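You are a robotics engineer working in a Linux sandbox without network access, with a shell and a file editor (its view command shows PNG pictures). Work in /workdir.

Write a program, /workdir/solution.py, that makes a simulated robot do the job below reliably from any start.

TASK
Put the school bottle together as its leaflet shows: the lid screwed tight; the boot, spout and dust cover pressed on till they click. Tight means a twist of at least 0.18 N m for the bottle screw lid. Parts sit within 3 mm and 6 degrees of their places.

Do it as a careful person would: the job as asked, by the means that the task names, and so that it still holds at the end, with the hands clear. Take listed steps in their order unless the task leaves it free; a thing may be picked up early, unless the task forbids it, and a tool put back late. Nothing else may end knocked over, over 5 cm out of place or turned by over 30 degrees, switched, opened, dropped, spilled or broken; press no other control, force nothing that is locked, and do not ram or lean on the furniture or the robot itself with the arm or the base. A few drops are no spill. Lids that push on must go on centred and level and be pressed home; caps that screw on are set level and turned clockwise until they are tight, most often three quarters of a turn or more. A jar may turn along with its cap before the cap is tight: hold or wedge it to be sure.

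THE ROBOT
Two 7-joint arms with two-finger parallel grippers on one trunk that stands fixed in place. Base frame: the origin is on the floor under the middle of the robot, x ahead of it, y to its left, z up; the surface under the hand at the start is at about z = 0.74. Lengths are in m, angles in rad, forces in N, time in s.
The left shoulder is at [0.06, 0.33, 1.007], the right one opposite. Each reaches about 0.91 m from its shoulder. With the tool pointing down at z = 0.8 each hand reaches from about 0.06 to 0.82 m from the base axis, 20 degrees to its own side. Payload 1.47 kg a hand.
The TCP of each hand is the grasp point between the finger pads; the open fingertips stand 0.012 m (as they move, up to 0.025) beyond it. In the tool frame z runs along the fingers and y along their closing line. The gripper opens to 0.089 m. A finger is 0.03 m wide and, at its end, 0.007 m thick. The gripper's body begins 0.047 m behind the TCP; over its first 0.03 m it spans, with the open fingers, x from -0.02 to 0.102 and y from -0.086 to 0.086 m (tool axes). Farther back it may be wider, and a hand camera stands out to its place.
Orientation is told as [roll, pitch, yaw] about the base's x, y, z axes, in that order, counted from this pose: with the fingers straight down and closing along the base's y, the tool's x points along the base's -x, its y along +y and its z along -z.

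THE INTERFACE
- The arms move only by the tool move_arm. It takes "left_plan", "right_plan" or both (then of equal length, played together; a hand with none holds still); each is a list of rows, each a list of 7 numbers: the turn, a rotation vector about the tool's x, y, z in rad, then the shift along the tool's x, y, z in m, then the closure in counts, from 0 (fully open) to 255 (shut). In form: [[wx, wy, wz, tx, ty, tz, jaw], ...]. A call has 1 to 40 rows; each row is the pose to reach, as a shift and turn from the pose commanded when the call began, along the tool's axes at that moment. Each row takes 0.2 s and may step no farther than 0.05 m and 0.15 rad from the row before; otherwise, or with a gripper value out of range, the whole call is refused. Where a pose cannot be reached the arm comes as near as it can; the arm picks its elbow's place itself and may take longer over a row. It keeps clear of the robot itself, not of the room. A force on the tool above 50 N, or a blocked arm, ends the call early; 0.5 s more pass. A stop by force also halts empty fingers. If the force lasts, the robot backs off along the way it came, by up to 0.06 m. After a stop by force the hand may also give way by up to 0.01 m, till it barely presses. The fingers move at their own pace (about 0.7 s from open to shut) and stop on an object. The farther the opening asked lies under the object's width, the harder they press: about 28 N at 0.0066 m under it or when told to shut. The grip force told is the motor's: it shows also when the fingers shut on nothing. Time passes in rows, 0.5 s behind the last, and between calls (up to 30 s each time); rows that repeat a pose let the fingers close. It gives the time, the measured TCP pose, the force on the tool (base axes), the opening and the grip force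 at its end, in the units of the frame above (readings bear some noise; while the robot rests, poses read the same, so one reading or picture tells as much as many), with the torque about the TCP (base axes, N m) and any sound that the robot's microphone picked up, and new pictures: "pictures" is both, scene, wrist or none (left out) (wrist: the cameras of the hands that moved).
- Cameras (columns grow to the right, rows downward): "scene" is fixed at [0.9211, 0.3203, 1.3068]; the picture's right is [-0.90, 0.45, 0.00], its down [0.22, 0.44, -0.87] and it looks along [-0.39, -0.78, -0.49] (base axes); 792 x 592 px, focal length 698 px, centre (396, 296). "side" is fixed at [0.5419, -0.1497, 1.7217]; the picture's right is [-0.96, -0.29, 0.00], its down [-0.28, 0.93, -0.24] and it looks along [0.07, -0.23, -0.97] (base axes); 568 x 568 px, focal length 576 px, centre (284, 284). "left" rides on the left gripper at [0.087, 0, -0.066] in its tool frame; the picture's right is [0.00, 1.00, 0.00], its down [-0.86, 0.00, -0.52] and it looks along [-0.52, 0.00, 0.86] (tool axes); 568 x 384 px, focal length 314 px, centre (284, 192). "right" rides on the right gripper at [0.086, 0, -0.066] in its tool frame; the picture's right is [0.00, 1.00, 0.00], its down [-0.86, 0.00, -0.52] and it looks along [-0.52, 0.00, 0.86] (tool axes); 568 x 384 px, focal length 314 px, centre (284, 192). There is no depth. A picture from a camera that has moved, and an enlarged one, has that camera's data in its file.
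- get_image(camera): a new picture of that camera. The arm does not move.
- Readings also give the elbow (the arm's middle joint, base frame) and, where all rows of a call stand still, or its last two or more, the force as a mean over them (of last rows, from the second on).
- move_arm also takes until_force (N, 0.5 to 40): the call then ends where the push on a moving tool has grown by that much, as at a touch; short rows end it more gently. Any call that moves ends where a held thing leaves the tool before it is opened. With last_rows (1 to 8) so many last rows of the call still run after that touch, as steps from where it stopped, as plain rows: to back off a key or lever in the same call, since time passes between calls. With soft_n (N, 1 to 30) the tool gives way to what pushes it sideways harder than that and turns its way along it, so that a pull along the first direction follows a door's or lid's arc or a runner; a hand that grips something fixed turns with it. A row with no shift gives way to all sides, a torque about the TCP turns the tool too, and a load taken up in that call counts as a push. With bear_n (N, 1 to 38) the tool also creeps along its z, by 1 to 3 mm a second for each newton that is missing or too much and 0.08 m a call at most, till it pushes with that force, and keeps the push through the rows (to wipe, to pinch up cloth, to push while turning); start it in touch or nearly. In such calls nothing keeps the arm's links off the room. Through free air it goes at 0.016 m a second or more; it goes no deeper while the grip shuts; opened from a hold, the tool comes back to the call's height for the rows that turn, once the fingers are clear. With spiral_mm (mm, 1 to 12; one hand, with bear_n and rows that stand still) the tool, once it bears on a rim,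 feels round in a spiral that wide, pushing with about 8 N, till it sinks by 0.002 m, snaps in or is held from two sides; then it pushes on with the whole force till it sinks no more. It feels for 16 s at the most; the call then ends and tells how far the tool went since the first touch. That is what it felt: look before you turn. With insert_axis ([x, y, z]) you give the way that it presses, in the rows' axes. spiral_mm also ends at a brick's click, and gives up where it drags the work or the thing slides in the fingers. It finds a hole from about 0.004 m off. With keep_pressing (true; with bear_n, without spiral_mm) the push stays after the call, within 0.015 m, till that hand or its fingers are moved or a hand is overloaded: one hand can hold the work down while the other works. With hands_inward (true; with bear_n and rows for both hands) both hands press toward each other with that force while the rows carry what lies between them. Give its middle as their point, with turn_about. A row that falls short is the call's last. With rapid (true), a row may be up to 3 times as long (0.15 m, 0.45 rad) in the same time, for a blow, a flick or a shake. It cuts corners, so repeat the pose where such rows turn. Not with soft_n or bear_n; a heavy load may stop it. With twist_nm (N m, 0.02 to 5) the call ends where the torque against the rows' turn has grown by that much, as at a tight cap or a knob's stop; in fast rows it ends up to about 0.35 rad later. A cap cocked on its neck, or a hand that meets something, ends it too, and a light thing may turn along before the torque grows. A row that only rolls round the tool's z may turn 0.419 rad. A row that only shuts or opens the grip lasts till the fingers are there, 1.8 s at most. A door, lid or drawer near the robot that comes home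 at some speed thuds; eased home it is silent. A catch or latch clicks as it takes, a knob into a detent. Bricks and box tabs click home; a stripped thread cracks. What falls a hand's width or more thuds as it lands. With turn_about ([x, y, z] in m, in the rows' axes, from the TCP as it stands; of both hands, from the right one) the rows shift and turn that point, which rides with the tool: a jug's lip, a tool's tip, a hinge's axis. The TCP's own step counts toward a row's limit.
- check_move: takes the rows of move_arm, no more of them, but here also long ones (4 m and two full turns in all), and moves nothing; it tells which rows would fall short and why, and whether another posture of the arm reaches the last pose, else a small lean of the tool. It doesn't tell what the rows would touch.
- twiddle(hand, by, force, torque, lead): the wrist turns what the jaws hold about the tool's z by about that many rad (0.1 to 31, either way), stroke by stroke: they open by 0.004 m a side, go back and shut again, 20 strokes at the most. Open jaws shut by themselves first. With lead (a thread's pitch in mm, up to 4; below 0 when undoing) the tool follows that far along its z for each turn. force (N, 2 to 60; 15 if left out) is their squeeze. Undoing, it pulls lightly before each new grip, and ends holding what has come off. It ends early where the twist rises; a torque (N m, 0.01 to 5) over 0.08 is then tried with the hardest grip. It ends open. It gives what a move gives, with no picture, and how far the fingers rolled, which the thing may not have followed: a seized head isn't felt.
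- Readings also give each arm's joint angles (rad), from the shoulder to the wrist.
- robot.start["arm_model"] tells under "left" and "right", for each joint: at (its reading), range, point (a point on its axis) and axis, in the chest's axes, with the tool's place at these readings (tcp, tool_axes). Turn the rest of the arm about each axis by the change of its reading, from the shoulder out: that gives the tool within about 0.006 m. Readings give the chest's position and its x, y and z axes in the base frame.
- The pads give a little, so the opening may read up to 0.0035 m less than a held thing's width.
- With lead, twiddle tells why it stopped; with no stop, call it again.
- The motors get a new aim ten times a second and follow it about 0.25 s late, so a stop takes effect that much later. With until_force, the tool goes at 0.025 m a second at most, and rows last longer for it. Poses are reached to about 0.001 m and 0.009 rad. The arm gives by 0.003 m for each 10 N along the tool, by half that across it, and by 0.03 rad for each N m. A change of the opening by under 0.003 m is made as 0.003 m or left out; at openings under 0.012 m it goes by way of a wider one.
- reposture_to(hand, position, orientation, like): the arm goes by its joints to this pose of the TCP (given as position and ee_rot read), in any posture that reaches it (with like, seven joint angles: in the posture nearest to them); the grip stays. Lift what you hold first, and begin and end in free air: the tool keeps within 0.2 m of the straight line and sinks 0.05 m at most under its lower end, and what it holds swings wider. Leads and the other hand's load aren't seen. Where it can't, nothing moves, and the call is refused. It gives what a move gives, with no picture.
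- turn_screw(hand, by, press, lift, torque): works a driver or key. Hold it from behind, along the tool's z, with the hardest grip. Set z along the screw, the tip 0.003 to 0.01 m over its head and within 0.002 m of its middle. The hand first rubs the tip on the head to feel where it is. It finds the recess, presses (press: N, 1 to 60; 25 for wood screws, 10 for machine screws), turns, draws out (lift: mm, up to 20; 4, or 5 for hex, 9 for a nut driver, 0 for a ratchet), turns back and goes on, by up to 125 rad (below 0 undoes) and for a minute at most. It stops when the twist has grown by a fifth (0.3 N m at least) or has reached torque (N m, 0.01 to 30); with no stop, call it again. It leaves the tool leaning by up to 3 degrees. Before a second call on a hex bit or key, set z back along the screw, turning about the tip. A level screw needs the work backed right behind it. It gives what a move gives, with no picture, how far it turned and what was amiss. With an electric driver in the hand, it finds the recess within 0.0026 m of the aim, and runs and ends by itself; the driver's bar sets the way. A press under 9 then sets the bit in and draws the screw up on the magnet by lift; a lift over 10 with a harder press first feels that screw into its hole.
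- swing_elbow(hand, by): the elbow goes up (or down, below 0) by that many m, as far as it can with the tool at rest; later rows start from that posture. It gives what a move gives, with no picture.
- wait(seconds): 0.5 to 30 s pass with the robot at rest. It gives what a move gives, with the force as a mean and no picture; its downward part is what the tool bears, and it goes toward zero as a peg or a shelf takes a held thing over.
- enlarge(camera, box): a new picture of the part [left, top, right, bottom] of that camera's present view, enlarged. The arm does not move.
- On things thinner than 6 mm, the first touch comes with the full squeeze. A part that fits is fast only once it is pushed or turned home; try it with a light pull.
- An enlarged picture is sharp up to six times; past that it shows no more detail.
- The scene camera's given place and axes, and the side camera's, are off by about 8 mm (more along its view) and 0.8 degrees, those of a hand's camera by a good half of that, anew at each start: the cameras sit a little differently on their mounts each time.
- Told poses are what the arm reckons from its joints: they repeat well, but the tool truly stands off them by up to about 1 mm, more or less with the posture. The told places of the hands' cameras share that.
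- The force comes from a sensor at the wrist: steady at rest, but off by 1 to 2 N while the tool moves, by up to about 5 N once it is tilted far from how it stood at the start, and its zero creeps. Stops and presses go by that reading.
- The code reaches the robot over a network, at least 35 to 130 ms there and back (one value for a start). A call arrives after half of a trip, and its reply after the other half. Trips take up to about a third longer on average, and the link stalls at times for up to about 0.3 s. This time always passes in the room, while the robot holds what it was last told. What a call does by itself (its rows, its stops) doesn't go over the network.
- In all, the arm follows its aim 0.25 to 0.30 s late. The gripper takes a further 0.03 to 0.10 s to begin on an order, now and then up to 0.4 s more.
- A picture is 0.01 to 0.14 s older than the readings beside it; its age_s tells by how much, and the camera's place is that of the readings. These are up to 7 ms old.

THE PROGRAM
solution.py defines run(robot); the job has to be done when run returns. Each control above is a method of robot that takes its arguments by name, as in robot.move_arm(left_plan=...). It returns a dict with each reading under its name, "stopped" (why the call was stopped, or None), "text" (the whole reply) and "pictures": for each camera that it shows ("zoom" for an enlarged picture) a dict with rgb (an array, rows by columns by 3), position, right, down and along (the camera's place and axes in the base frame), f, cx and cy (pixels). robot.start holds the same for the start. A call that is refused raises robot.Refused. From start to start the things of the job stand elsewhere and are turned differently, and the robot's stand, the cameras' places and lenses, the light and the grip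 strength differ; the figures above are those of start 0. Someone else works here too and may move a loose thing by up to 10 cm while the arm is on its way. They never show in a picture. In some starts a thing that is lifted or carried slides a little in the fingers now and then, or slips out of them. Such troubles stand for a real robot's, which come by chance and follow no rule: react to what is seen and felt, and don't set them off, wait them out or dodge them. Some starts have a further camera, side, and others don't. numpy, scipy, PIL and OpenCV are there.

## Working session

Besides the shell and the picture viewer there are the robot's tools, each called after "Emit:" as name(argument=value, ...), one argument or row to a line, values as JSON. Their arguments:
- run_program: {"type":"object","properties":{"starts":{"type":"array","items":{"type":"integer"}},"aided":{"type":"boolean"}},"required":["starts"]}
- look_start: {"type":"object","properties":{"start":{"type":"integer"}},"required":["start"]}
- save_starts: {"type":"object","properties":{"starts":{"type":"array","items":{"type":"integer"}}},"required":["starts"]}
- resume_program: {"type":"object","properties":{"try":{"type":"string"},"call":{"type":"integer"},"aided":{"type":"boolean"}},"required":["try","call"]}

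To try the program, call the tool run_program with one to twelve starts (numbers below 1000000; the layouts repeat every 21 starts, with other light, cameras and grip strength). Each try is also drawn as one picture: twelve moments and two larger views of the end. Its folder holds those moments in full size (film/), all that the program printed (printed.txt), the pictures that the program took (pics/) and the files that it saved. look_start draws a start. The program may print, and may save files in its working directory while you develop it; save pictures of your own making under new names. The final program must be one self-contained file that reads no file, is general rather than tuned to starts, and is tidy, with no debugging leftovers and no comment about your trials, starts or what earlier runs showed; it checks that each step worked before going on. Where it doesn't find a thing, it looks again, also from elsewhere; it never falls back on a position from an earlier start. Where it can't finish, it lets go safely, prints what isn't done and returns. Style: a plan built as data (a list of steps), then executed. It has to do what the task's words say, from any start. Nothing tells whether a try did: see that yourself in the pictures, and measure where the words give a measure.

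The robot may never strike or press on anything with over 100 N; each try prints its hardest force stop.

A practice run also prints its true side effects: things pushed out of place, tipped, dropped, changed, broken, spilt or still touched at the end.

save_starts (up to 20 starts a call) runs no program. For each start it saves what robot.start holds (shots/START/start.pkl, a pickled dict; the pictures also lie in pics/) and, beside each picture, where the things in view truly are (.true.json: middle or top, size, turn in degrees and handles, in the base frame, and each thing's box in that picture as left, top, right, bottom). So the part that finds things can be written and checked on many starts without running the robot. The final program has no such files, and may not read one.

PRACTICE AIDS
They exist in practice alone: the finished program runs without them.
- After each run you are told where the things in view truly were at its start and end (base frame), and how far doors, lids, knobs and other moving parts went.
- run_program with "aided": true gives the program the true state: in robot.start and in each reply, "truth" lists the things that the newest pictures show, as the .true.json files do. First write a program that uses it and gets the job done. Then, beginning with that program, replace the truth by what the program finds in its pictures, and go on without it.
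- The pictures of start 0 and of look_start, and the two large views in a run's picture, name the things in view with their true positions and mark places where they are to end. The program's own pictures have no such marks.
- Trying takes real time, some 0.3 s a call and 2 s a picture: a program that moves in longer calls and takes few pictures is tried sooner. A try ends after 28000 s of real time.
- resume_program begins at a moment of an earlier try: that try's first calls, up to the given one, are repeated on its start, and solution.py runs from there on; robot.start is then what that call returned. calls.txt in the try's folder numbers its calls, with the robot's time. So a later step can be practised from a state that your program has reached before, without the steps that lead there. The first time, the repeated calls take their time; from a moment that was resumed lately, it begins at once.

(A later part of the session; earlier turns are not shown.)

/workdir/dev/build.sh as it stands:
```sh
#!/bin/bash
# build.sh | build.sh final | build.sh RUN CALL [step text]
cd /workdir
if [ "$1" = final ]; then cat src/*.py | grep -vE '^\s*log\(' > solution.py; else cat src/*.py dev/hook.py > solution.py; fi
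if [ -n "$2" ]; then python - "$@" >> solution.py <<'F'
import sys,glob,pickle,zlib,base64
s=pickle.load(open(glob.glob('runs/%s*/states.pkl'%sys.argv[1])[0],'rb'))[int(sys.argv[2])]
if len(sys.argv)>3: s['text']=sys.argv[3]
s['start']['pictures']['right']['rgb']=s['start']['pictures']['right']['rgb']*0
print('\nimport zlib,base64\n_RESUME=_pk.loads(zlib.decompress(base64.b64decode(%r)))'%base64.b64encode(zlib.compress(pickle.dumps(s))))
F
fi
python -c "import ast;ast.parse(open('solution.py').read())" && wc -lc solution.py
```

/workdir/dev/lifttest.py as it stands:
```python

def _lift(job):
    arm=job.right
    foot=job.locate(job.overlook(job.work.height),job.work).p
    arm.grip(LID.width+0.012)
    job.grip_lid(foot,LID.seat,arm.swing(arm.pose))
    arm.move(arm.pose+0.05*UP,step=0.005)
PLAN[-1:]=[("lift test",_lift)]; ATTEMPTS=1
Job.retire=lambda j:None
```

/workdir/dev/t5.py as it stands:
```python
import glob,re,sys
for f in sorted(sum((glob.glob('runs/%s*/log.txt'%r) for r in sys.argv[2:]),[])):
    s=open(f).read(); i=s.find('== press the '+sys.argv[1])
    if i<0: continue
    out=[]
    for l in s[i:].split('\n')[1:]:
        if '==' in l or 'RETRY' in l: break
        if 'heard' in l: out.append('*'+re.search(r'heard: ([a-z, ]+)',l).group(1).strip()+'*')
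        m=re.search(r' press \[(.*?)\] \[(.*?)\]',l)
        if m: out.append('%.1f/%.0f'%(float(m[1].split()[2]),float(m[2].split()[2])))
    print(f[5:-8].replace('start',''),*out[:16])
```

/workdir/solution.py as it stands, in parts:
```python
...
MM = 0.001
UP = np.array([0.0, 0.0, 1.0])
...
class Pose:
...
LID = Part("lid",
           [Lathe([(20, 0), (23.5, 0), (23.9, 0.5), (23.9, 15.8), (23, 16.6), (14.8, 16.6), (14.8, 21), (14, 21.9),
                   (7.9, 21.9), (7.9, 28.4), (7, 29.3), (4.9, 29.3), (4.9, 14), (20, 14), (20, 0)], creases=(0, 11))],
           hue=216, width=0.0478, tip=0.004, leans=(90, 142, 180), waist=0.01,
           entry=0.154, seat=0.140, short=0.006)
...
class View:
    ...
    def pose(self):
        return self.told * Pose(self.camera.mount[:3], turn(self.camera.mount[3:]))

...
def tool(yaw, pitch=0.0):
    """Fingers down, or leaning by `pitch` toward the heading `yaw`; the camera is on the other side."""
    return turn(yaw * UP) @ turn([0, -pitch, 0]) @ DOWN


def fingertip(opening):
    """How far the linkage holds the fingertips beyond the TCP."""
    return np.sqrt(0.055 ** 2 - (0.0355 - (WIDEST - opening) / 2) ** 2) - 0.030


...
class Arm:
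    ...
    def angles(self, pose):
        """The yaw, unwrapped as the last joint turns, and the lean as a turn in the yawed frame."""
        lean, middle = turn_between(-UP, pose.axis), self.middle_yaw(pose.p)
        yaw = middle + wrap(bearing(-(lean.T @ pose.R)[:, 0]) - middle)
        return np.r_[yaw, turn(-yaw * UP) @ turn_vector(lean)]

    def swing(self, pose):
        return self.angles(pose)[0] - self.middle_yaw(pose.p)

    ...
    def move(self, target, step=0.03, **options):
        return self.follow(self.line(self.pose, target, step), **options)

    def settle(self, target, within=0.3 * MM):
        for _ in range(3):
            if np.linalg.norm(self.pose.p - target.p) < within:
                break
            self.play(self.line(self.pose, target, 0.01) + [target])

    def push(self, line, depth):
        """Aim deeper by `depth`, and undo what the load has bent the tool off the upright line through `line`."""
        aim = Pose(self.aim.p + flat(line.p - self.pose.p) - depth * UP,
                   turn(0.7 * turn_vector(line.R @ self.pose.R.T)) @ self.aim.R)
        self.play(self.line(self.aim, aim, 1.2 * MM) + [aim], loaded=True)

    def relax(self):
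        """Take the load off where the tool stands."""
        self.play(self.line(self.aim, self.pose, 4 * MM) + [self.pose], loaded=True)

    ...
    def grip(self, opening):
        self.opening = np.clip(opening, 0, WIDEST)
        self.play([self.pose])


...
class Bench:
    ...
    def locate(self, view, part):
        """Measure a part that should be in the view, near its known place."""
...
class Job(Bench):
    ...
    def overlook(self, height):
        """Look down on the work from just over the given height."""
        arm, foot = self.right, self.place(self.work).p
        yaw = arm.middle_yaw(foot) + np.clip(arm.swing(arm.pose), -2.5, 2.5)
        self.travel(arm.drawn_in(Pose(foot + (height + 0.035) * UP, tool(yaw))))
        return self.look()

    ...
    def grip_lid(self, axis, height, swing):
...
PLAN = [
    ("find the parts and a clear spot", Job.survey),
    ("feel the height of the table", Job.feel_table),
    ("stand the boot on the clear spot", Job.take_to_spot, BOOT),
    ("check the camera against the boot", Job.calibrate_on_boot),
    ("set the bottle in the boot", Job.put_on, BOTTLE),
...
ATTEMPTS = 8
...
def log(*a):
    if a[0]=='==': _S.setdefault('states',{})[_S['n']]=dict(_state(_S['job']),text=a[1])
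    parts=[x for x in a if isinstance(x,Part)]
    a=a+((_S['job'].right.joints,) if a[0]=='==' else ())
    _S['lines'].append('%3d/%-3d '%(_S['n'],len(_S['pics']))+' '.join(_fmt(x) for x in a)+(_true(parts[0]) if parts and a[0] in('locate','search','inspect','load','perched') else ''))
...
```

```bash
cd /workdir; cat src/00_head.py src/40_arm.py src/20_parts.py
```

```text
"""Puts the school bottle together as its leaflet shows.

The right hand does the work, guided by its own camera: each part has a model, which is found by its colour and
then fitted to the edges in a close picture. The left hand holds the bottle while the lid is screwed on.
PLAN, at the end, lists the steps. A step that finds something amiss raises Retry; the hands are then emptied,
the table is looked over anew and the step is begun again.
"""
# ---------------------------------------------------------------- the arms

DOWN = np.diag([-1.0, 1.0, -1.0])
WIDEST = 0.0889     # opening of the gripper
STRETCH = 0.628     # farthest that the wrist is asked to go from the shoulder
SWING = 2.7         # farthest that the last joint is asked to turn from its middle


class Retry(Exception):
    """An attempt went wrong in a way that beginning the step again can mend."""


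def tool(yaw, pitch=0.0):
    """Fingers down, or leaning by `pitch` toward the heading `yaw`; the camera is on the other side."""
    return turn(yaw * UP) @ turn([0, -pitch, 0]) @ DOWN


def fingertip(opening):
    """How far the linkage holds the fingertips beyond the TCP."""
    return np.sqrt(0.055 ** 2 - (0.0355 - (WIDEST - opening) / 2) ** 2) - 0.030


def fingers(opening):
    half, tip = opening / 2, fingertip(opening)
    return [Box((-0.016, 0.016), (side * half, side * (half + thick)), z) for side in (-1, 1)
            for thick, z in ((0.008, (tip - 0.012, tip)), (0.016, (-0.06, tip - 0.012)))]


def hand(opening):
    knuckle = 0.055 + 0.35 * opening
    return fingers(opening) + [Box((-0.02, 0.02), (-knuckle, knuckle), (-0.09, -0.035)),
                               Box((-0.034, 0.034), (-0.052, 0.052), (-0.16, -0.06)),
                               Box((-0.057, -0.03), (-0.019, 0.019), (-0.12, -0.08)),
                               Box((0.07, 0.11), (-0.017, 0.017), (-0.1, -0.058)),
                               Box((0.03, 0.08), (-0.015, 0.015), (-0.125, -0.085)),
                               Box((-0.052, 0.052), (-0.052, 0.052), (-0.29, -0.16))]


class Arm:
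    def __init__(self, robot, side, sounds):
        self.robot, self.side, self.sounds = robot, side, sounds
        self.opening, self.held = WIDEST, None
        self.shoulder = np.add(robot.start["chest position"], robot.start["arm_model"][side]["point"][1])
        self.read(robot.start)
        self.aim = self.pose
        self.rest = Pose(self.shoulder + [0.33, -0.05, 0.08], tool(0))

    def read(self, reply):
        def reading(name):
            return np.array(reply[f"{self.side}_{name}"], float)

        self.pose = Pose(reading("position"), Rotation.from_euler("xyz", reading("ee_rot")).as_matrix() @ DOWN)
        self.width, self.squeeze = float(reading("gripper_width")), float(reading("gripper_force"))
        self.force, self.moment, self.joints = reading("wrist_force"), reading("moment"), reading("joint angles")
        self.stopped = reply.get("stopped")
        self.lost_touch = "left the tool" in str(self.stopped)
        self.sounds += re.findall("snap|pop", str(reply.get("heard")))

    def middle_yaw(self, point):
        return bearing(point - self.shoulder) + np.pi

    def angles(self, pose):
        """The yaw, unwrapped as the last joint turns, and the lean as a turn in the yawed frame."""
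        lean, middle = turn_between(-UP, pose.axis), self.middle_yaw(pose.p)
        yaw = middle + wrap(bearing(-(lean.T @ pose.R)[:, 0]) - middle)
        return np.r_[yaw, turn(-yaw * UP) @ turn_vector(lean)]

    def swing(self, pose):
        return self.angles(pose)[0] - self.middle_yaw(pose.p)

    def wrist(self, pose):
        flange = pose.p - 0.247 * pose.axis
        return flange + 0.076 * turn_between(-UP, pose.axis) @ unit(flat(self.shoulder - flange))

    def stretch(self, pose):
        return np.linalg.norm(self.wrist(pose) - self.shoulder)

    def reaches(self, pose):
        return 0.22 < self.stretch(pose) < STRETCH and abs(self.swing(pose)) < SWING

    def drawn_in(self, pose):
        """The pose, brought toward the shoulder as far as the arm needs."""
        for _ in range(30):
            if self.stretch(pose) < STRETCH:
                break
            pose = pose + 0.005 * unit(flat(self.shoulder - pose.p))
        return pose

    def line(self, start, end, step=0.03):
        a, b = self.angles(start), self.angles(end)
        count = int(np.ceil(max(np.linalg.norm(end.p - start.p) / step, np.linalg.norm(b - a) / 0.12, 1)))
        return [Pose(p, turn(angles[0] * UP) @ turn(angles[1:]) @ DOWN)
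                for p, angles in zip(np.linspace(start.p, end.p, count + 1), np.linspace(a, b, count + 1))][1:]

    def play(self, poses, loaded=False, **options):
        """One call of move_arm through the poses. Under load they are aims, which the tool stands off."""
        origin, jaw = self.aim if loaded else self.pose, np.clip(255 * (1 - self.opening / WIDEST), 0, 255)
        rows = [np.r_[turn_vector(origin.R.T @ pose.R), origin.local(pose.p), jaw].tolist() for pose in poses]
        self.read(self.robot.move_arm(**{self.side + "_plan": rows}, **options))
        self.aim = self.pose if self.stopped else poses[-1]

    def follow(self, poses, **options):
        """Go through the poses; False if the move was stopped on the way."""
        while poses:
            count = next((k for k, pose in enumerate(poses)
                          if k == 36 or np.linalg.norm(turn_vector(self.pose.R.T @ pose.R)) > 1.9), len(poses))
            now, poses = poses[:count], poses[count:]
            self.play(now, **options)
            lost_touch = self.lost_touch
            if lost_touch:
                self.play([self.pose] * 3)
            if self.held and self.squeeze < 3:
                raise Retry(f"the {self.held.name} has slipped out of the fingers")
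            if lost_touch:
                passed = np.argmin([np.linalg.norm(self.pose.p - pose.p) + 0.2 * np.abs(self.pose.R - pose.R).max()
                                    for pose in now])
                poses = now[passed:] + poses
            elif self.stopped:
                return False
            elif np.linalg.norm(self.pose.p - now[-1].p) > 0.008:
                raise Retry(f"the {self.side} arm fell short")
        return True

    def move(self, target, step=0.03, **options):
        return self.follow(self.line(self.pose, target, step), **options)

    def settle(self, target, within=0.3 * MM):
        for _ in range(3):
            if np.linalg.norm(self.pose.p - target.p) < within:
                break
            self.play(self.line(self.pose, target, 0.01) + [target])

    def push(self, line, depth):
        """Aim deeper by `depth`, and undo what the load has bent the tool off the upright line through `line`."""
        aim = Pose(self.aim.p + flat(line.p - self.pose.p) - depth * UP,
                   turn(0.7 * turn_vector(line.R @ self.pose.R.T)) @ self.aim.R)
        self.play(self.line(self.aim, aim, 1.2 * MM) + [aim], loaded=True)

    def relax(self):
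        """Take the load off where the tool stands."""
        self.play(self.line(self.aim, self.pose, 4 * MM) + [self.pose], loaded=True)

    def untwist(self):
        """If the arm has wound itself up, rise to the height of its rest and go there in its first posture."""
        for _ in range(3):
            if np.abs(self.joints[[2, 4]]).max() < 1.2 and self.joints[5] > 0:
                return
            for _ in range(2):
                self.play(self.line(self.pose, self.pose + max(0, self.rest.p[2] - self.pose.p[2]) * UP))
            try:
                self.read(self.robot.reposture_to(hand=self.side, position=self.rest.p.tolist(), orientation=[0, 0, 0],
                                                  like=list(self.robot.start[self.side + "_joint angles"])))
                self.aim = self.pose
            except self.robot.Refused:
                self.play(self.line(self.pose, self.rest)[:14])
            log("untwisted", self.joints)

    def grip(self, opening):
        self.opening = np.clip(opening, 0, WIDEST)
        self.play([self.pose])


# ---------------------------------------------------------------- the parts

@dataclass(eq=False)
class Part:
    """A part of the bottle. Its frame has z along its axis and the origin in the middle of its foot."""
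    name: str
    solids: list
    hue: float          # degrees; None for white
    width: float = 0.0  # where the fingers take it
    tip: float = 0.0    # height of the fingertips over its foot
    leans: tuple = ()   # degrees at which it can rest when it has fallen over
    waist: float = 0.0  # the height at which the fingers take it when it has fallen over
    entry: float = 0.0  # height of its foot over the table where it could first touch the parts before it
    seat: float = 0.0   # the same once it is home
    play: float = 0.0   # how far it can shift sideways once it is home
    short: float = 0.0  # how far over its seat it rests till it is pressed or screwed
    rim: float = 0.0    # the opening at which the fingertips can push on its top
    neck: tuple = ()    # once it is on: the width of the bottle's neck, and the height of the shoulder under that
    give: float = 0.0   # how far it squashes in the grip

    def __post_init__(self):
        self.members, self.firm = {self: Pose()}, self.solids
        self.cloud = np.vstack([solid.surface(4 * MM) for solid in self.solids])
        self.height = self.cloud[:, 2].max()
        self.middle = self.height / 2 * UP
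        self.size = np.linalg.norm(self.cloud - self.middle, axis=1).max()
        self.girth = 2 * self.cloud[np.abs(self.cloud[:, 2] - self.waist) < 3 * MM, 0].max()

    def spins(self, lean, count):
        """The turns about the upright at which the part looks different when it rests at a lean."""
        return np.arange(count) * 2 * np.pi / count if len(self.solids) > 1 or 0.1 < lean < 3 else [0.0]

    def plus(self, part, pose):
        """This part with another one on it, as one body. Only its firm solids tell where it is."""
        added = [solid.moved(pose) for solid in part.solids]
        both = Part("assembled bottle", self.solids + added, BOTTLE.hue, width=0.0498, tip=0.112)
        both.members, both.under = {**self.members, part: pose}, self
        both.firm = self.firm + ([] if part.play > MM else added)
        return both

    def gripped(self, across, opening):
        """The part as it looks between fingers that close along its direction `across`."""
        part = copy.copy(self)
        if self.give:
            part.solids = part.firm = [Squashed(solid, across, opening / self.width) for solid in self.solids]
        return part

    def resting(self, lean, spin, place):
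        """The pose that touches the level of `place` with its middle over it."""
        R = turn(spin * UP) @ turn([0, lean, 0])
        return Pose(place - flat(R @ self.middle) - (self.cloud @ R[2]).min() * UP, R)


def ring(inner, outer, height, bevel, offset=0.0):
    return Lathe([(inner + bevel, 0), (outer - bevel, 0), (outer, bevel), (outer, height - bevel),
                  (outer - bevel, height), (inner + bevel, height), (inner, height - bevel),
                  (inner, bevel), (inner + bevel, 0)], (3, 6), offset)


BOOT = Part("boot",
            [Lathe([(0, 0), (29.4, 0), (31, 1.9), (30.9, 29.5), (30.4, 29.9), (28.4, 29.9), (27.3, 29.3),
                    (27.3, 4), (0, 4)], creases=(5,))],
            hue=272, width=0.062, tip=0.005, leans=(90, 180), waist=0.015, give=0.014)
BOTTLE = Part("bottle",
              [Lathe([(0, 0), (25, 0), (27, 3.2), (27, 70.3), (25, 70.3), (24.9, 120.5), (20.8, 125.9),
                      (16.6, 125.9), (16.6, 135.2), (18.7, 136), (18.7, 146), (18, 147), (16.1, 147),
                      (16.1, 120), (0, 120)], creases=(12,))],
              hue=184, width=0.0374, tip=0.128, leans=(90,), waist=0.095,
              entry=0.030, seat=0.004, short=0.0012, neck=(0.0374, 0.1299))
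BAND = Part("grip band", [ring(25.4, 29.3, 21.8, 0.8)],
            hue=56, width=0.0586, tip=0.012, leans=(90,), waist=0.011,
            entry=0.151, seat=0.0743, play=0.0005, rim=0.052)
LOOP = Part("carry loop", [ring(19.4, 24.5, 7.6, 0.6), ring(10, 14.5, 7.6, 0.6, offset=34)],
            hue=33, width=0.049, tip=0.002, entry=0.151, seat=0.1299, play=0.0028, rim=0.04)
BASKET = Part("fruit basket",
              [Lathe([(0, 0), (12.7, 0), (14.46, 2.1), (14.46, 59.4), (18.4, 59.4), (18.4, 62.5), (11.4, 62.5),
                      (11.4, 2), (0, 2)], creases=(6,))],
              hue=132, width=0.0368, tip=0.0555, leans=(86, 180), waist=0.03,
              entry=0.151, seat=0.0916, play=0.0016, rim=0.02)
LID = Part("lid",
           [Lathe([(20, 0), (23.5, 0), (23.9, 0.5), (23.9, 15.8), (23, 16.6), (14.8, 16.6), (14.8, 21), (14, 21.9),
                   (7.9, 21.9), (7.9, 28.4), (7, 29.3), (4.9, 29.3), (4.9, 14), (20, 14), (20, 0)], creases=(0, 11))],
           hue=216, width=0.0478, tip=0.004, leans=(90, 142, 180), waist=0.01,
           entry=0.154, seat=0.140, short=0.006)
SPOUT = Part("spout",
             [Lathe([(8.9, 0), (12, 0), (12, 10.6), (7.5, 14.2), (7.5, 21.6), (6.6, 23), (2.9, 23), (2.9, 8.5),
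                     (8.9, 8.5), (8.9, 0)], creases=(0, 6))],
             hue=None, width=0.024, tip=0.003, leans=(90, 109, 180), waist=0.007,
             entry=0.1693, seat=0.162, short=0.0016, neck=(0.0296, 0.1566))
COVER = Part("dust cover",
             [Lathe([(0, 30), (16.1, 30), (16.1, 0), (18.7, 0), (18.7, 27), (17.2, 31.5), (10, 33.3), (0, 33.4)],
                    creases=(2, 3, 5))],
             hue=322, width=0.0374, tip=0.012, leans=(90, 180), waist=0.017,
             entry=0.185, seat=0.157, short=0.001, neck=(0.0374, 0.1566), give=0.003)
PARTS = [BOOT, BOTTLE, BAND, LOOP, BASKET, LID, COVER, SPOUT]
```

```bash
cd /workdir; dev/build.sh 043_start1016 682; cat dev/lifttest.py >> solution.py; cat >> solution.py <<'F'
_i3=Job.__init__
def _init3(s,r): _i3(s,r); s.sounds+=['snap','pop']
Job.__init__=_init3
F
sed -n 704,709p runs/043_start1016/calls.txt | cut -c1-200
```

```text
  1723 291470 solution.py
704 1185.3 s move_arm
705 1186.8 s move_arm
706 1189.4 s move_arm
707 1190.6 s move_arm
708 1191.7 s move_arm
709 1192.5 s move_arm
```

Emit:
resume_program(
  try="043_start1016",
  call=707,
)

```text
start 1016: the program ran to its end; ended at 1272 s after 57 calls; force stops 0; side effects: none; picture: runs/052_start1016/film.png
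truly, at the start (base frame, m): bottle boot middle [0.626, -0.382, 0.755], turned -126.0 degrees; grip band middle [0.625, -0.564, 0.751], turned -64.0 degrees; carry loop middle [0.43, -0.38, 0.744], turned -137.0 degrees; fruit basket insert middle [0.777, -0.405, 0.771], turned -72.0 degrees; school bottle middle [0.764, -0.208, 0.813], turned -154.0 degrees; bottle screw lid middle [0.667, -0.461, 0.755], turned -125.0 degrees; drinking spout middle [0.781, -0.289, 0.752], turned -113.0 degrees; dust cover middle [0.71, -0.325, 0.757], turned -122.0 degrees; green felt marker middle [0.302, -0.588, 0.748], turned -41.0 degrees; pink felt marker middle [0.338, -0.624, 0.748], turned -48.0 degrees; red felt marker middle [0.382, -0.669, 0.748], turned -43.0 degrees; blue felt marker middle [0.419, -0.705, 0.748], turned -49.0 degrees; yellow marker cap middle [0.238, -0.692, 0.759], turned -45.0 degrees; purple marker cap middle [0.194, -0.648, 0.759], turned -45.0 degrees; pink marker cap middle [0.198, -0.731, 0.759], turned -45.0 degrees; red marker cap middle [0.154, -0.687, 0.759], turned -45.0 degrees
truly, at the end (base frame, m): bottle boot middle [0.577, -0.31, 0.755], turned -117.0 degrees; grip band middle [0.577, -0.311, 0.825], turned -43.0 degrees; carry loop middle [0.57, -0.319, 0.873], turned -129.0 degrees; fruit basket insert middle [0.578, -0.31, 0.862], turned 17.0 degrees; school bottle middle [0.577, -0.31, 0.817], turned -159.0 degrees; bottle screw lid middle [0.577, -0.31, 0.895], turned -94.0 degrees; drinking spout middle [0.577, -0.31, 0.913], turned -111.0 degrees; dust cover middle [0.577, -0.31, 0.914], turned -123.0 degrees; packed supply bin middle [0.673, 0.43, 0.906], turned -51.0 degrees; school bottle leaflet middle [0.894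, -0.561, 0.873], turned -124.0 degrees; green felt marker middle [0.302, -0.588, 0.748], turned -41.0 degrees; pink felt marker middle [0.338, -0.624, 0.748], turned -48.0 degrees; backpack middle [0.632, 0.379, 0.796], turned 135.0 degrees
press the dust cover home: the dust cover did not click home
not done: press the dust cover home; lift test
```

```bash
cd /workdir; cut -c1-170 runs/052_start1016/log.txt
```

```text
  1/0   == press the dust cover home [-0.17 0.15 0.22 1.86 -0.03 1.13 -0.95]
  4/2   locate assembled bottle [575.1 -311.5 740.0] 0.69 0.48
 10/2     press [0.08 0.22 0.73] [-0.60 -0.60 2.70] 0.0000
 11/2     press [0.48 0.12 0.63] [-0.2 -0.6 6.3] 0.0000
 12/2     press [0.78 -0.18 0.83] [-2.3 -0.2 9.7] 0.0000
 13/2     press [0.78 -0.18 0.73] [-2.8 -0.4 13.7] 0.0000
 14/2     press [0.68 -0.18 0.63] [-2.1 -0.7 16.1] 0.0000
 15/2     press [0.68 -0.18 0.63] [-2.4 -1.1 20.3] 0.0000
 16/2     press [0.78 0.02 0.53] [-1.2 -1.4 22.3] 0.0000
 17/2     press [0.88 0.02 0.53] [-2.7 -1.5 25.5] 0.0000
 18/2     press [0.68 0.12 0.43] [-0.4 -0.9 28.6] 0.0000
 19/2     press [0.68 0.12 0.43] [-1.4 -1.0 30.9] 0.0000
 20/2     press [0.88 0.12 0.33] [-1.5 -1.1 35.4] 0.0000
 21/2     press [0.78 0.22 0.33] [-1.6 -1.3 38.3] 0.0000
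 22/2     press [0.68 0.22 0.43] [-1.2 -0.5 41.8] 0.0000
 29/4   locate assembled bottle [575.6 -310.9 740.0] 0.70 0.48
 38/4     press [0.4 0.2 3.3] [-1.9 0.2 3.1] 0.0366
 39/4     press [0.5 0.1 3.2] [-2.5 0.4 7.6] 0.0366
 40/4     press [1.1 0.2 3.2] [-3.1 0.3 10.5] 0.0366
 41/4     press [0.7 -0.3 3.1] [-2.9 0.9 14.7] 0.0366
 42/4     press [0.3 0.1 3.2] [-2.9 0.5 17.6] 0.0366
 43/4     press [0.96 0.03 2.64] [-3.4 0.6 21.0] 0.0366
 44/4     press [1.06 -0.27 2.64] [-2.6 0.5 23.7] 0.0366
 45/4     press [1.16 -0.47 2.54] [-2.1 -0.5 26.2] 0.0366
 46/4     press [0.86 -0.07 1.54] [-3.4 -0.2 28.7] 0.0366
 47/4     press [0.86 -0.07 1.54] [-1.2 -0.7 30.7] 0.0366
 48/4     press [0.96 0.03 1.54] [-2.6 -0.9 33.9] 0.0366
 49/4     press [0.96 0.03 1.54] [-2.4 -0.2 37.8] 0.0366
 50/4     press [0.96 0.03 1.44] [-1.7 -0.4 40.3] 0.0366
 57/6     either [0.07 -0.05 0.00] [-0.00 -0.00 -0.00] 0.93 [0.26 0.21 0.64] [-0.16 -0.02 -0.00] 0.94
 57/6   inspect dust cover [577.2 -311.7 740.0] 0.64 off [0.07 -0.05 0.00] 0.0108 0.93 0.85
 57/6   RETRY the dust cover did not click home
cpu 10
```

```bash
cd /workdir; cat dev/pullboot.py; for r in 047 048 049; do echo "-- $r"; cut -c1-150 runs/${r}_start1010/log.txt | head -60; done; python dev/t5.py bottle 043 | head -14
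```

```text
def _exp(job):
    arm,left=job.right,job.left
    arm.move(arm.pose+0.03*UP,step=0.005)
    job.hold_bottle()
    foot=job.place(job.work).p
    job.travel(arm.rest)
    left.move(left.pose+0.07*UP,step=0.01)
    foot=foot+0.07*UP; job.places[job.work]=Pose(foot,job.places[job.work].R)
    yaw=bearing(foot-arm.shoulder)+0.5
    g=Pose(foot+0.013*UP-0.004*heading(yaw),tool(yaw+np.pi,0.1-np.pi/2))
    arm.opening=WIDEST
    arm.move(g+(-0.12*heading(yaw)+0.15*UP))
    arm.move(g+-0.09*heading(yaw),until_force=8)
    log('in',arm.move(g,step=0.005,until_force=6),(arm.pose.p-g.p)*1e3)
    arm.grip(0.058)
    log('gripped',arm.width,arm.squeeze,arm.force)
    job.robot.get_image(camera='scene')
    for k in range(24):
        arm.push(g,1.5*MM)
        log('  pull',(arm.pose.p-g.p)*1e3,arm.force,arm.width)
    job.robot.get_image(camera='scene')
PLAN[:]=[("press the dust cover home",_exp)]; ATTEMPTS=1
Job.retire=lambda j:None
-- 047
  1/0   == press the dust cover home [-0.40 0.47 0.82 1.61 -0.36 1.22 1.66]
  2/0   wait [612.5 -184.6 955.6] [-1.2 -1.5 12.0] [-0.02 0.07 0.01]
  3/0   wait [612.5 -184.5 955.6] [-0.9 -1.4 11.9] [-0.02 0.09 0.01]
  4/0   wait [612.5 -184.5 955.6] [-0.9 -1.2 12.1] [-0.02 0.08 0.01]
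  5/0   wait [612.6 -184.4 955.6] [-0.7 -1.1 11.9] [-0.03 0.09 0.00]
  6/0   free [610.9 -185.0 966.6] [0.10 0.10 -0.50] [-0.01 0.03 0.00]
 11/0     press [0.80 0.80 0.97] [-0.2 -0.8 4.4] [-0.05 0.02 0.01]
 12/0     press [0.70 0.10 0.77] [-0.4 -1.0 7.2] [-0.03 0.06 0.02]
 13/0     press [0.20 0.00 0.67] [0.8 -0.2 9.4] [-0.03 0.03 0.00]
 14/0     press [0.40 0.10 0.57] [0.3 -1.7 13.9] [-0.06 0.01 0.00]
 15/0     press [0.40 0.10 0.47] [0.2 -1.2 16.7] [-0.06 0.03 0.00]
 16/0     press [0.80 0.30 0.47] [-1.1 -1.9 19.7] [-0.07 0.06 0.02]
 17/0     press [0.70 0.30 0.47] [-0.6 -1.4 23.7] [-0.03 0.05 0.00]
 18/0     press [0.50 0.40 0.37] [0.0 -1.4 25.9] [-0.05 0.01 0.00]
 19/0     press [0.50 0.30 0.27] [-0.4 -1.0 30.1] [-0.03 0.06 0.00]
 19/0   0 -0.2,-0.8,4 -0.4,-1.0,7 0.8,-0.2,9 0.3,-1.7,14 0.2,-1.2,17 -1.1,-1.9,20 -0.6,-1.4,24 0.0,-1.4,26 -0.4,-1.0,30
 25/0     press [0.20 0.30 0.87] [-0.4 -0.2 3.1] [-0.03 0.06 0.00]
 26/0     press [0.00 0.20 0.77] [-0.3 -0.1 6.9] [0.00 0.02 0.01]
 27/0     press [0.00 0.20 0.67] [-0.3 -0.2 9.8] [0.01 0.08 0.01]
 28/0     press [0.90 0.30 0.77] [-2.3 -0.8 14.2] [-0.10 0.07 -0.01]
 29/0     press [0.50 0.50 0.67] [-1.2 -0.4 17.0] [-0.01 0.10 0.01]
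 30/0     press [0.50 0.50 0.47] [-2.6 -1.0 19.4] [-0.02 0.09 0.01]
 31/0     press [0.50 0.40 0.37] [-1.3 -0.3 23.4] [-0.03 0.06 -0.01]
 32/0     press [0.70 0.50 0.37] [-2.7 -0.8 26.3] [-0.04 0.10 0.00]
 33/0     press [0.70 0.40 0.27] [-1.9 -0.2 30.3] [-0.04 0.09 -0.03]
 33/0   1 -0.4,-0.2,3 -0.3,-0.1,7 -0.3,-0.2,10 -2.3,-0.8,14 -1.2,-0.4,17 -2.6,-1.0,19 -1.3,-0.3,23 -2.7,-0.8,26 -1.9,-0.2,30
 47/0   2 0.5,-0.4,3 -0.8,-1.0,7 -1.3,-1.2,10 -1.1,-1.3,14 -2.4,-1.7,17 -2.9,-2.2,21 -2.6,-1.5,24 -1.7,-1.5,26 -3.5,-2.4,31
 61/0   3 -0.1,-0.8,4 0.4,-1.5,7 0.0,-1.6,10 -1.4,-2.3,14 -1.2,-2.6,17 -1.7,-2.3,20 -1.4,-2.4,24 -1.5,-1.9,26 -3.2,-1.7,31
 74/0   4 0.1,-0.1,3 -1.4,0.3,8 -1.0,0.1,10 -2.7,-0.6,14 -2.1,-0.2,17 -3.3,-0.9,22 -2.2,-0.2,24 -2.7,-0.6,26 -2.3,-0.3,31
 88/0   5 -0.3,0.8,3 -1.1,0.4,7 -2.0,0.1,10 -3.0,0.1,14 -2.3,-0.4,17 -2.9,0.4,21 -2.6,0.1,23 -3.3,0.6,26 -3.1,0.1,30
102/0   6 0.7,-0.2,3 0.0,-0.6,7 0.2,-1.4,10 -0.9,-1.8,14 0.3,-1.4,16 -1.0,-1.8,19 -0.6,-2.4,23 -1.9,-1.9,26 -1.1,-2.3,30
117/0   7 0.7,0.5,3 -1.3,-0.3,8 0.2,0.2,9 -1.0,-0.8,14 -2.1,-1.0,17 -0.9,-0.2,19 -2.0,0.3,23 -1.2,0.2,26 -1.5,-0.4,30 -1.5,-0.1,32
118/0   []
129/0     side [0.80 0.40 0.37] [-1.0 -0.9 20.2] [-0.02 0.08 -0.05]
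130/0     side [0.80 0.60 0.37] [-1.1 -0.8 20.1] [-0.01 0.07 0.03]
131/0     side [1.40 0.20 0.57] [-3.9 -0.6 21.3] [-0.02 0.14 -0.01]
132/0     side [2.60 0.30 0.57] [-3.8 -0.5 21.3] [0.01 0.17 0.01]
133/0     side [3.6 0.3 0.6] [-3.9 -0.4 21.4] [0.09 0.18 0.00]
148/0     side [0.50 0.30 0.37] [-1.6 -0.8 20.6] [0.04 0.12 -0.02]
149/0     side [0.30 0.50 0.37] [-0.2 -1.7 20.3] [0.01 0.09 0.00]
150/0     side [0.70 1.10 0.37] [-0.8 -3.6 20.8] [-0.03 0.09 -0.03]
151/0     side [0.50 1.70 0.57] [0.1 -4.0 20.3] [-0.08 0.05 -0.02]
152/0     side [0.0 3.5 0.8] [0.6 -4.3 20.3] [-0.19 0.00 -0.03]
cpu 1
-- 048
  1/0   == press the dust cover home [-0.39 0.45 0.80 1.59 -0.34 1.24 1.64]
  4/2   locate assembled bottle [613.6 -184.0 740.4] 0.82 0.59
 12/2   lift 0 [-0.12 0.36 1.24] [0.00 0.20 0.30]
 13/2     press [0.68 0.16 0.84] [-0.6 0.4 5.0] [-0.01 0.22 0.01]
 14/2     press [0.68 0.56 0.84] [0.0 0.4 7.1] [0.06 0.15 0.01]
 15/2     press [0.48 0.26 0.74] [-0.3 0.3 11.4] [0.04 0.16 0.00]
 16/2     press [0.48 0.36 0.64] [-0.7 0.0 14.3] [0.01 0.23 0.01]
 17/2      ! heard: snap [-0.39 0.52 0.79 1.68 -0.41 1.10 1.68]
 17/2     press [0.78 0.16 -1.16] [-1.2 -0.1 16.2] [-0.05 0.09 0.01]
cpu 3
-- 049
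  1/0   == press the dust cover home [-0.40 0.47 0.81 1.61 -0.36 1.22 1.66]
  2/0   wait [0.70 0.10 0.47] [-1.6 -2.2 15.8] [-0.07 0.08 0.01]
  3/0   wait [0.70 0.20 0.47] [-1.7 -2.1 15.6] [-0.07 0.07 0.00]
  4/0   wait [0.80 0.10 0.47] [-1.8 -1.5 15.7] [-0.07 0.06 0.00]
  5/0     press [0.60 0.20 0.27] [-1.0 -1.9 18.4] [-0.08 0.07 0.01]
  6/0     press [0.50 0.30 0.17] [-0.5 -2.5 22.6] [-0.07 0.07 0.01]
  7/0     press [0.60 0.10 0.17] [-0.7 -1.5 25.3] [-0.12 0.04 -0.03]
  8/0     press [0.70 0.30 0.07] [-1.1 -2.5 29.4] [-0.10 0.05 0.02]
  9/0     press [0.70 0.40 0.07] [-1.3 -1.6 32.5] [-0.06 0.05 0.01]
 10/0     press [0.50 0.50 -0.03] [-0.4 -2.0 34.4] [-0.07 0.03 0.02]
 11/0     press [0.30 0.50 -0.03] [0.3 -1.7 38.6] [-0.02 0.01 0.01]
cpu 0
043_1009 3.3/4 2.8/11 2.7/14 2.7/20 *snap* 1.0/22 -0.2/25 -0.2/29
043_1010 4.5/3 4.4/8 4.4/11 4.3/15 *snap* 3.1/17 3.0/22 1.7/22
043_1011 4.1/5 4.1/9 3.8/12 3.6/16 3.5/19 3.4/22 *snap* 2.6/25 2.6/30 2.4/33
043_1012 3.7/6 3.7/8 3.6/11 3.7/14 3.6/17 3.5/19 3.1/22 1.5/23 0.1/25 *snap* -0.9/26 -0.9/31 -0.9/34
043_1013 4.0/4 3.8/9 3.8/12 3.6/16 3.5/18 3.2/21 1.7/23 1.6/27 *snap* 0.6/29 0.5/34 0.1/37
043_1014 3.9/4 3.8/11 3.7/14 3.7/21 3.6/24 3.5/28 *snap* 0.1/26 0.1/31 0.1/35
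043_1015 3.6/5 3.6/7 3.6/10 3.4/14 3.3/17 3.2/19 *snap* 2.0/22 0.2/22 -0.2/25
043_1016 3.8/4 3.7/9 3.7/12 3.2/17 3.1/20 2.8/23 0.7/24 0.6/27 *snap* -0.3/30 -0.3/34 -0.3/38
043_1017 3.7/4 3.7/9 3.6/12 3.3/17 3.1/20 1.6/22 *snap* -0.1/22 -0.1/28 -0.1/31
043_1018 4.1/4 4.4/11 4.3/15 3.9/20 3.1/23 0.8/23 0.7/28 *snap* -0.2/32 -0.2/36 -0.2/43
043_1019 3.5/4 3.3/11 3.2/14 3.1/18 *snap* 2.0/22 0.1/22 -0.2/28
043_1020 4.5/4 4.4/8 4.3/10 4.2/14 4.2/16 4.1/21 3.0/22 0.9/23 0.4/26 *snap* -0.4/28 -0.4/32 -0.4/36
```

```bash
cd /workdir; dev/build.sh 043_start1016 682; cat dev/lifttest.py >> solution.py; cat >> solution.py <<'F'
PLAN[:]=[("press the dust cover home",_lift)]
F
```

```text
  1723 291470 solution.py
```

Emit:
resume_program(
  try="043_start1016",
  call=707,
)

```text
start 1016: the program ran to its end; ended at 1206 s after 8 calls; force stops 0; side effects: kid lid is still touched; picture: runs/053_start1016/film.png
truly, at the start (base frame, m): bottle boot middle [0.626, -0.382, 0.755], turned -126.0 degrees; grip band middle [0.625, -0.564, 0.751], turned -64.0 degrees; carry loop middle [0.43, -0.38, 0.744], turned -137.0 degrees; fruit basket insert middle [0.777, -0.405, 0.771], turned -72.0 degrees; school bottle middle [0.764, -0.208, 0.813], turned -154.0 degrees; bottle screw lid middle [0.667, -0.461, 0.755], turned -125.0 degrees; drinking spout middle [0.781, -0.289, 0.752], turned -113.0 degrees; dust cover middle [0.71, -0.325, 0.757], turned -122.0 degrees; green felt marker middle [0.302, -0.588, 0.748], turned -41.0 degrees; pink felt marker middle [0.338, -0.624, 0.748], turned -48.0 degrees; red felt marker middle [0.382, -0.669, 0.748], turned -43.0 degrees; blue felt marker middle [0.419, -0.705, 0.748], turned -49.0 degrees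; yellow marker cap middle [0.238, -0.692, 0.759], turned -45.0 degrees; purple marker cap middle [0.194, -0.648, 0.759], turned -45.0 degrees; pink marker cap middle [0.198, -0.731, 0.759], turned -45.0 degrees; red marker cap middle [0.154, -0.687, 0.759], turned -45.0 degrees
truly, at the end (base frame, m): bottle boot middle [0.575, -0.31, 0.755], turned -117.0 degrees; grip band middle [0.575, -0.31, 0.875], turned -42.0 degrees; carry loop middle [0.568, -0.319, 0.923], turned -128.0 degrees; school bottle middle [0.576, -0.309, 0.867], turned -158.0 degrees; bottle screw lid middle [0.576, -0.309, 0.945], turned -94.0 degrees; dust cover middle [0.576, -0.309, 0.964], turned -123.0 degrees; marker box middle [0.643, 0.388, 0.923], turned -51.0 degrees; packed supply bin middle [0.673, 0.43, 0.906], turned -51.0 degrees; school bottle leaflet middle [0.894, -0.561, 0.873], turned -124.0 degrees; green felt marker middle [0.302, -0.588, 0.748], turned -41.0 degrees; pink felt marker middle [0.338, -0.624, 0.748], turned -48.0 degrees; backpack middle [0.632, 0.379, 0.796], turned 135.0 degrees
done
```

```bash
cd /workdir; cat > dev/mend1.py <<'F'

def _exp(job):
    arm=job.right
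    foot=job.locate(job.overlook(job.work.height),job.work).p
    arm.grip(LID.width+0.012)
    g=job.grip_lid(foot,LID.seat,arm.swing(arm.pose))
    arm.move(arm.pose+0.005*UP,step=0.002)
    log('lifted',(arm.pose.p-g.p)*1e3,arm.force)
    arm.move(g+-0.003*UP,step=0.0015,until_force=3)
    for _ in range(30):
        arm.push(g,2.5*MM)
        log('  press',(arm.pose.p-g.p)*1e3,arm.force,arm.width)
        if 'snap' in job.sounds or arm.force[2]>40: break
    arm.relax()
    arm.move(arm.pose+0.05*UP,step=0.005)
PLAN[:]=[("press the dust cover home",_exp)]; ATTEMPTS=1
Job.retire=lambda j:None
F
dev/build.sh 043_start1016 682; cat dev/mend1.py >> solution.py
```

```text
  1723 291470 solution.py
```

Emit:
resume_program(
  try="043_start1016",
  call=707,
)

```text
start 1016: the program ran to its end; ended at 1223 s after 20 calls; force stops 0; side effects: kid lid is still touched; picture: runs/054_start1016/film.png
truly, at the start (base frame, m): bottle boot middle [0.626, -0.382, 0.755], turned -126.0 degrees; grip band middle [0.625, -0.564, 0.751], turned -64.0 degrees; carry loop middle [0.43, -0.38, 0.744], turned -137.0 degrees; fruit basket insert middle [0.777, -0.405, 0.771], turned -72.0 degrees; school bottle middle [0.764, -0.208, 0.813], turned -154.0 degrees; bottle screw lid middle [0.667, -0.461, 0.755], turned -125.0 degrees; drinking spout middle [0.781, -0.289, 0.752], turned -113.0 degrees; dust cover middle [0.71, -0.325, 0.757], turned -122.0 degrees; green felt marker middle [0.302, -0.588, 0.748], turned -41.0 degrees; pink felt marker middle [0.338, -0.624, 0.748], turned -48.0 degrees; red felt marker middle [0.382, -0.669, 0.748], turned -43.0 degrees; blue felt marker middle [0.419, -0.705, 0.748], turned -49.0 degrees; yellow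 marker cap middle [0.238, -0.692, 0.759], turned -45.0 degrees; purple marker cap middle [0.194, -0.648, 0.759], turned -45.0 degrees; pink marker cap middle [0.198, -0.731, 0.759], turned -45.0 degrees; red marker cap middle [0.154, -0.687, 0.759], turned -45.0 degrees
truly, at the end (base frame, m): bottle boot middle [0.575, -0.31, 0.805], turned -117.0 degrees; grip band middle [0.575, -0.311, 0.875], turned -43.0 degrees; carry loop middle [0.568, -0.32, 0.923], turned -130.0 degrees; school bottle middle [0.575, -0.31, 0.868], turned -159.0 degrees; bottle screw lid middle [0.575, -0.31, 0.945], turned -94.0 degrees; dust cover middle [0.575, -0.31, 0.964], turned -123.0 degrees; marker box middle [0.643, 0.388, 0.923], turned -51.0 degrees; packed supply bin middle [0.673, 0.43, 0.906], turned -51.0 degrees; school bottle leaflet middle [0.894, -0.561, 0.873], turned -124.0 degrees; green felt marker middle [0.302, -0.588, 0.748], turned -41.0 degrees; pink felt marker middle [0.338, -0.624, 0.748], turned -48.0 degrees; backpack middle [0.632, 0.379, 0.796], turned 135.0 degrees; red felt marker middle [0.382, -0.669, 0.748], turned -43.0 degrees
done
```

```bash
cd /workdir; cut -c1-170 runs/054_start1016/log.txt
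```

```text
  1/0   == press the dust cover home [-0.17 0.15 0.22 1.86 -0.03 1.13 -0.95]
  4/2   locate assembled bottle [575.1 -311.5 740.0] 0.69 0.50
  8/2   lifted [0.4 0.2 4.9] [-1.00 -0.40 -1.70]
 10/2     press [0.09 0.00 2.04] [-0.80 0.50 2.80] 0.0474
 11/2     press [0.69 0.00 2.04] [-2.2 0.4 7.5] 0.0474
 12/2     press [0.49 0.00 1.94] [-2.2 0.4 10.3] 0.0474
 13/2     press [1.09 0.30 1.84] [-2.7 0.1 14.3] 0.0474
 14/2     press [0.99 -0.10 1.84] [-2.5 0.8 17.0] 0.0474
 15/2     press [0.99 0.00 1.64] [-2.9 0.0 20.9] 0.0474
 16/2     press [0.79 -0.20 1.54] [-2.6 -0.1 23.5] 0.0474
 17/2     press [0.89 -0.20 1.44] [-1.8 -0.1 25.9] 0.0474
 18/2      ! heard: snap [-0.16 0.22 0.21 1.96 -0.06 0.96 -0.93]
 18/2     press [0.29 -0.30 -0.56] [-1.1 -0.4 27.0] 0.0474
cpu 3
```

```bash
cd /workdir; cat > dev/mend2.py <<'F'

def _exp(job):
    arm=job.right
    foot=job.locate(job.overlook(job.work.height),job.work).p
    o=0.0405
    home=Pose(foot+(0.1566+fingertip(o))*UP,tool(arm.angles(arm.pose)[0]))
    arm.grip(o)
    arm.settle(home+0.04*UP)
    arm.move(home+0.004*UP,step=0.004,until_force=6)
    arm.move(home+-0.003*UP,step=0.0015,until_force=3)
    for _ in range(30):
        arm.push(home,2.5*MM)
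        log('  press',(arm.pose.p-home.p)*1e3,arm.force,arm.width)
        if 'snap' in job.sounds or arm.force[2]>40: break
    arm.relax()
    arm.move(home+0.04*UP,step=0.005)
    arm.grip(LID.width+0.012)
    g=job.grip_lid(foot,LID.seat,arm.swing(arm.pose))
    arm.move(arm.pose+0.05*UP,step=0.005)
PLAN[:]=[("press the dust cover home",_exp)]; ATTEMPTS=1
Job.retire=lambda j:None
F
dev/build.sh 043_start1016 682; cat dev/mend2.py >> solution.py;  sed -n '/== press the dust cover/,$p' runs/043_start1010/log.txt | cut -c1-150 | head -14
```

```text
  1723 291470 solution.py
461/98  == press the dust cover home [-0.41 0.47 0.83 1.58 -0.36 1.25 1.65]
464/100 locate assembled bottle [612.2 -184.4 740.4] 0.84 0.57
470/100   press [0.07 -0.13 1.94] [0.2 -0.2 4.2] 0.0000
471/100   press [0.27 -0.13 1.84] [-0.5 -0.3 7.2] 0.0000
472/100   press [0.77 0.07 1.64] [-0.9 -0.6 9.9] 0.0000
473/100    ! heard: snap [-0.40 0.47 0.82 1.61 -0.36 1.22 1.66]
473/100   press [0.07 -0.13 0.54] [-1.3 -1.4 12.2] 0.0000
474/100   press [0.57 0.17 0.54] [-1.8 -2.0 15.8] 0.0000
475/100    ! heard: pop [-0.40 0.47 0.82 1.61 -0.36 1.22 1.65]
475/100   press [0.87 0.07 0.44] [-1.3 -2.0 18.2] 0.0000
476/100   press [0.57 -0.13 0.24] [-1.4 -2.1 22.4] 0.0000
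477/100   press [0.57 0.57 0.24] [-1.5 -2.7 25.4] 0.0000
478/100   press [0.47 0.47 0.14] [-0.9 -2.6 29.5] 0.0000
479/100   press [0.77 0.47 0.14] [-1.4 -1.8 31.9] 0.0000
```

Emit:
resume_program(
  try="043_start1016",
  call=707,
)

```text
start 1016: the program ran to its end; ended at 1234 s after 28 calls; force stops 0; side effects: kid lid is still touched; picture: runs/055_start1016/film.png
truly, at the start (base frame, m): bottle boot middle [0.626, -0.382, 0.755], turned -126.0 degrees; grip band middle [0.625, -0.564, 0.751], turned -64.0 degrees; carry loop middle [0.43, -0.38, 0.744], turned -137.0 degrees; fruit basket insert middle [0.777, -0.405, 0.771], turned -72.0 degrees; school bottle middle [0.764, -0.208, 0.813], turned -154.0 degrees; bottle screw lid middle [0.667, -0.461, 0.755], turned -125.0 degrees; drinking spout middle [0.781, -0.289, 0.752], turned -113.0 degrees; dust cover middle [0.71, -0.325, 0.757], turned -122.0 degrees; green felt marker middle [0.302, -0.588, 0.748], turned -41.0 degrees; pink felt marker middle [0.338, -0.624, 0.748], turned -48.0 degrees; red felt marker middle [0.382, -0.669, 0.748], turned -43.0 degrees; blue felt marker middle [0.419, -0.705, 0.748], turned -49.0 degrees; yellow marker cap middle [0.238, -0.692, 0.759], turned -45.0 degrees; purple marker cap middle [0.194, -0.648, 0.759], turned -45.0 degrees; pink marker cap middle [0.198, -0.731, 0.759], turned -45.0 degrees; red marker cap middle [0.154, -0.687, 0.759], turned -45.0 degrees
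truly, at the end (base frame, m): bottle boot middle [0.576, -0.31, 0.805], turned -117.0 degrees; grip band middle [0.575, -0.31, 0.875], turned -42.0 degrees; carry loop middle [0.569, -0.319, 0.923], turned -128.0 degrees; school bottle middle [0.576, -0.31, 0.868], turned -158.0 degrees; bottle screw lid middle [0.576, -0.309, 0.945], turned -94.0 degrees; dust cover middle [0.576, -0.309, 0.964], turned -123.0 degrees; marker box middle [0.643, 0.388, 0.923], turned -51.0 degrees; packed supply bin middle [0.673, 0.43, 0.906], turned -51.0 degrees; school bottle leaflet middle [0.894, -0.561, 0.873], turned -124.0 degrees; green felt marker middle [0.302, -0.588, 0.748], turned -41.0 degrees; pink felt marker middle [0.338, -0.624, 0.748], turned -48.0 degrees; backpack middle [0.632, 0.379, 0.796], turned 135.0 degrees; red felt marker middle [0.382, -0.669, 0.748], turned -43.0 degrees
done
```

```bash
cd /workdir; cut -c1-170 runs/055_start1016/log.txt
```

```text
  1/0   == press the dust cover home [-0.17 0.15 0.22 1.86 -0.03 1.13 -0.95]
  4/2   locate assembled bottle [575.1 -311.5 740.0] 0.69 0.50
 11/2     press [0.26 -0.07 1.04] [-0.50 -0.70 2.80] 0.0400
 12/2     press [0.56 0.03 0.84] [-1.9 -1.0 7.2] 0.0403
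 13/2     press [0.36 0.23 0.74] [-1.8 -1.0 10.0] 0.0403
 14/2     press [0.56 -0.17 0.64] [-2.2 -0.4 12.7] 0.0407
 15/2     press [0.16 0.13 0.44] [-3.3 -0.6 17.1] 0.0414
 16/2     press [1.16 -0.17 0.74] [-4.0 -0.8 20.3] 0.0389
 17/2     press [0.96 0.13 0.64] [-4.1 -1.1 23.9] 0.0392
 18/2     press [0.86 0.13 0.64] [-3.8 -0.2 26.6] 0.0392
 19/2      ! heard: snap [-0.16 0.20 0.21 1.94 -0.05 1.00 -0.94]
 19/2     press [0.36 0.23 0.94] [-4.7 -0.7 30.8] 0.0400
 20/2      ! stopped in row 7 (right hand): the held thing left the tool; the commanded pose is now the measured one [-0.16 0.19 0.21 1.95 -0.06 1.00 -0.93]
cpu 3
```

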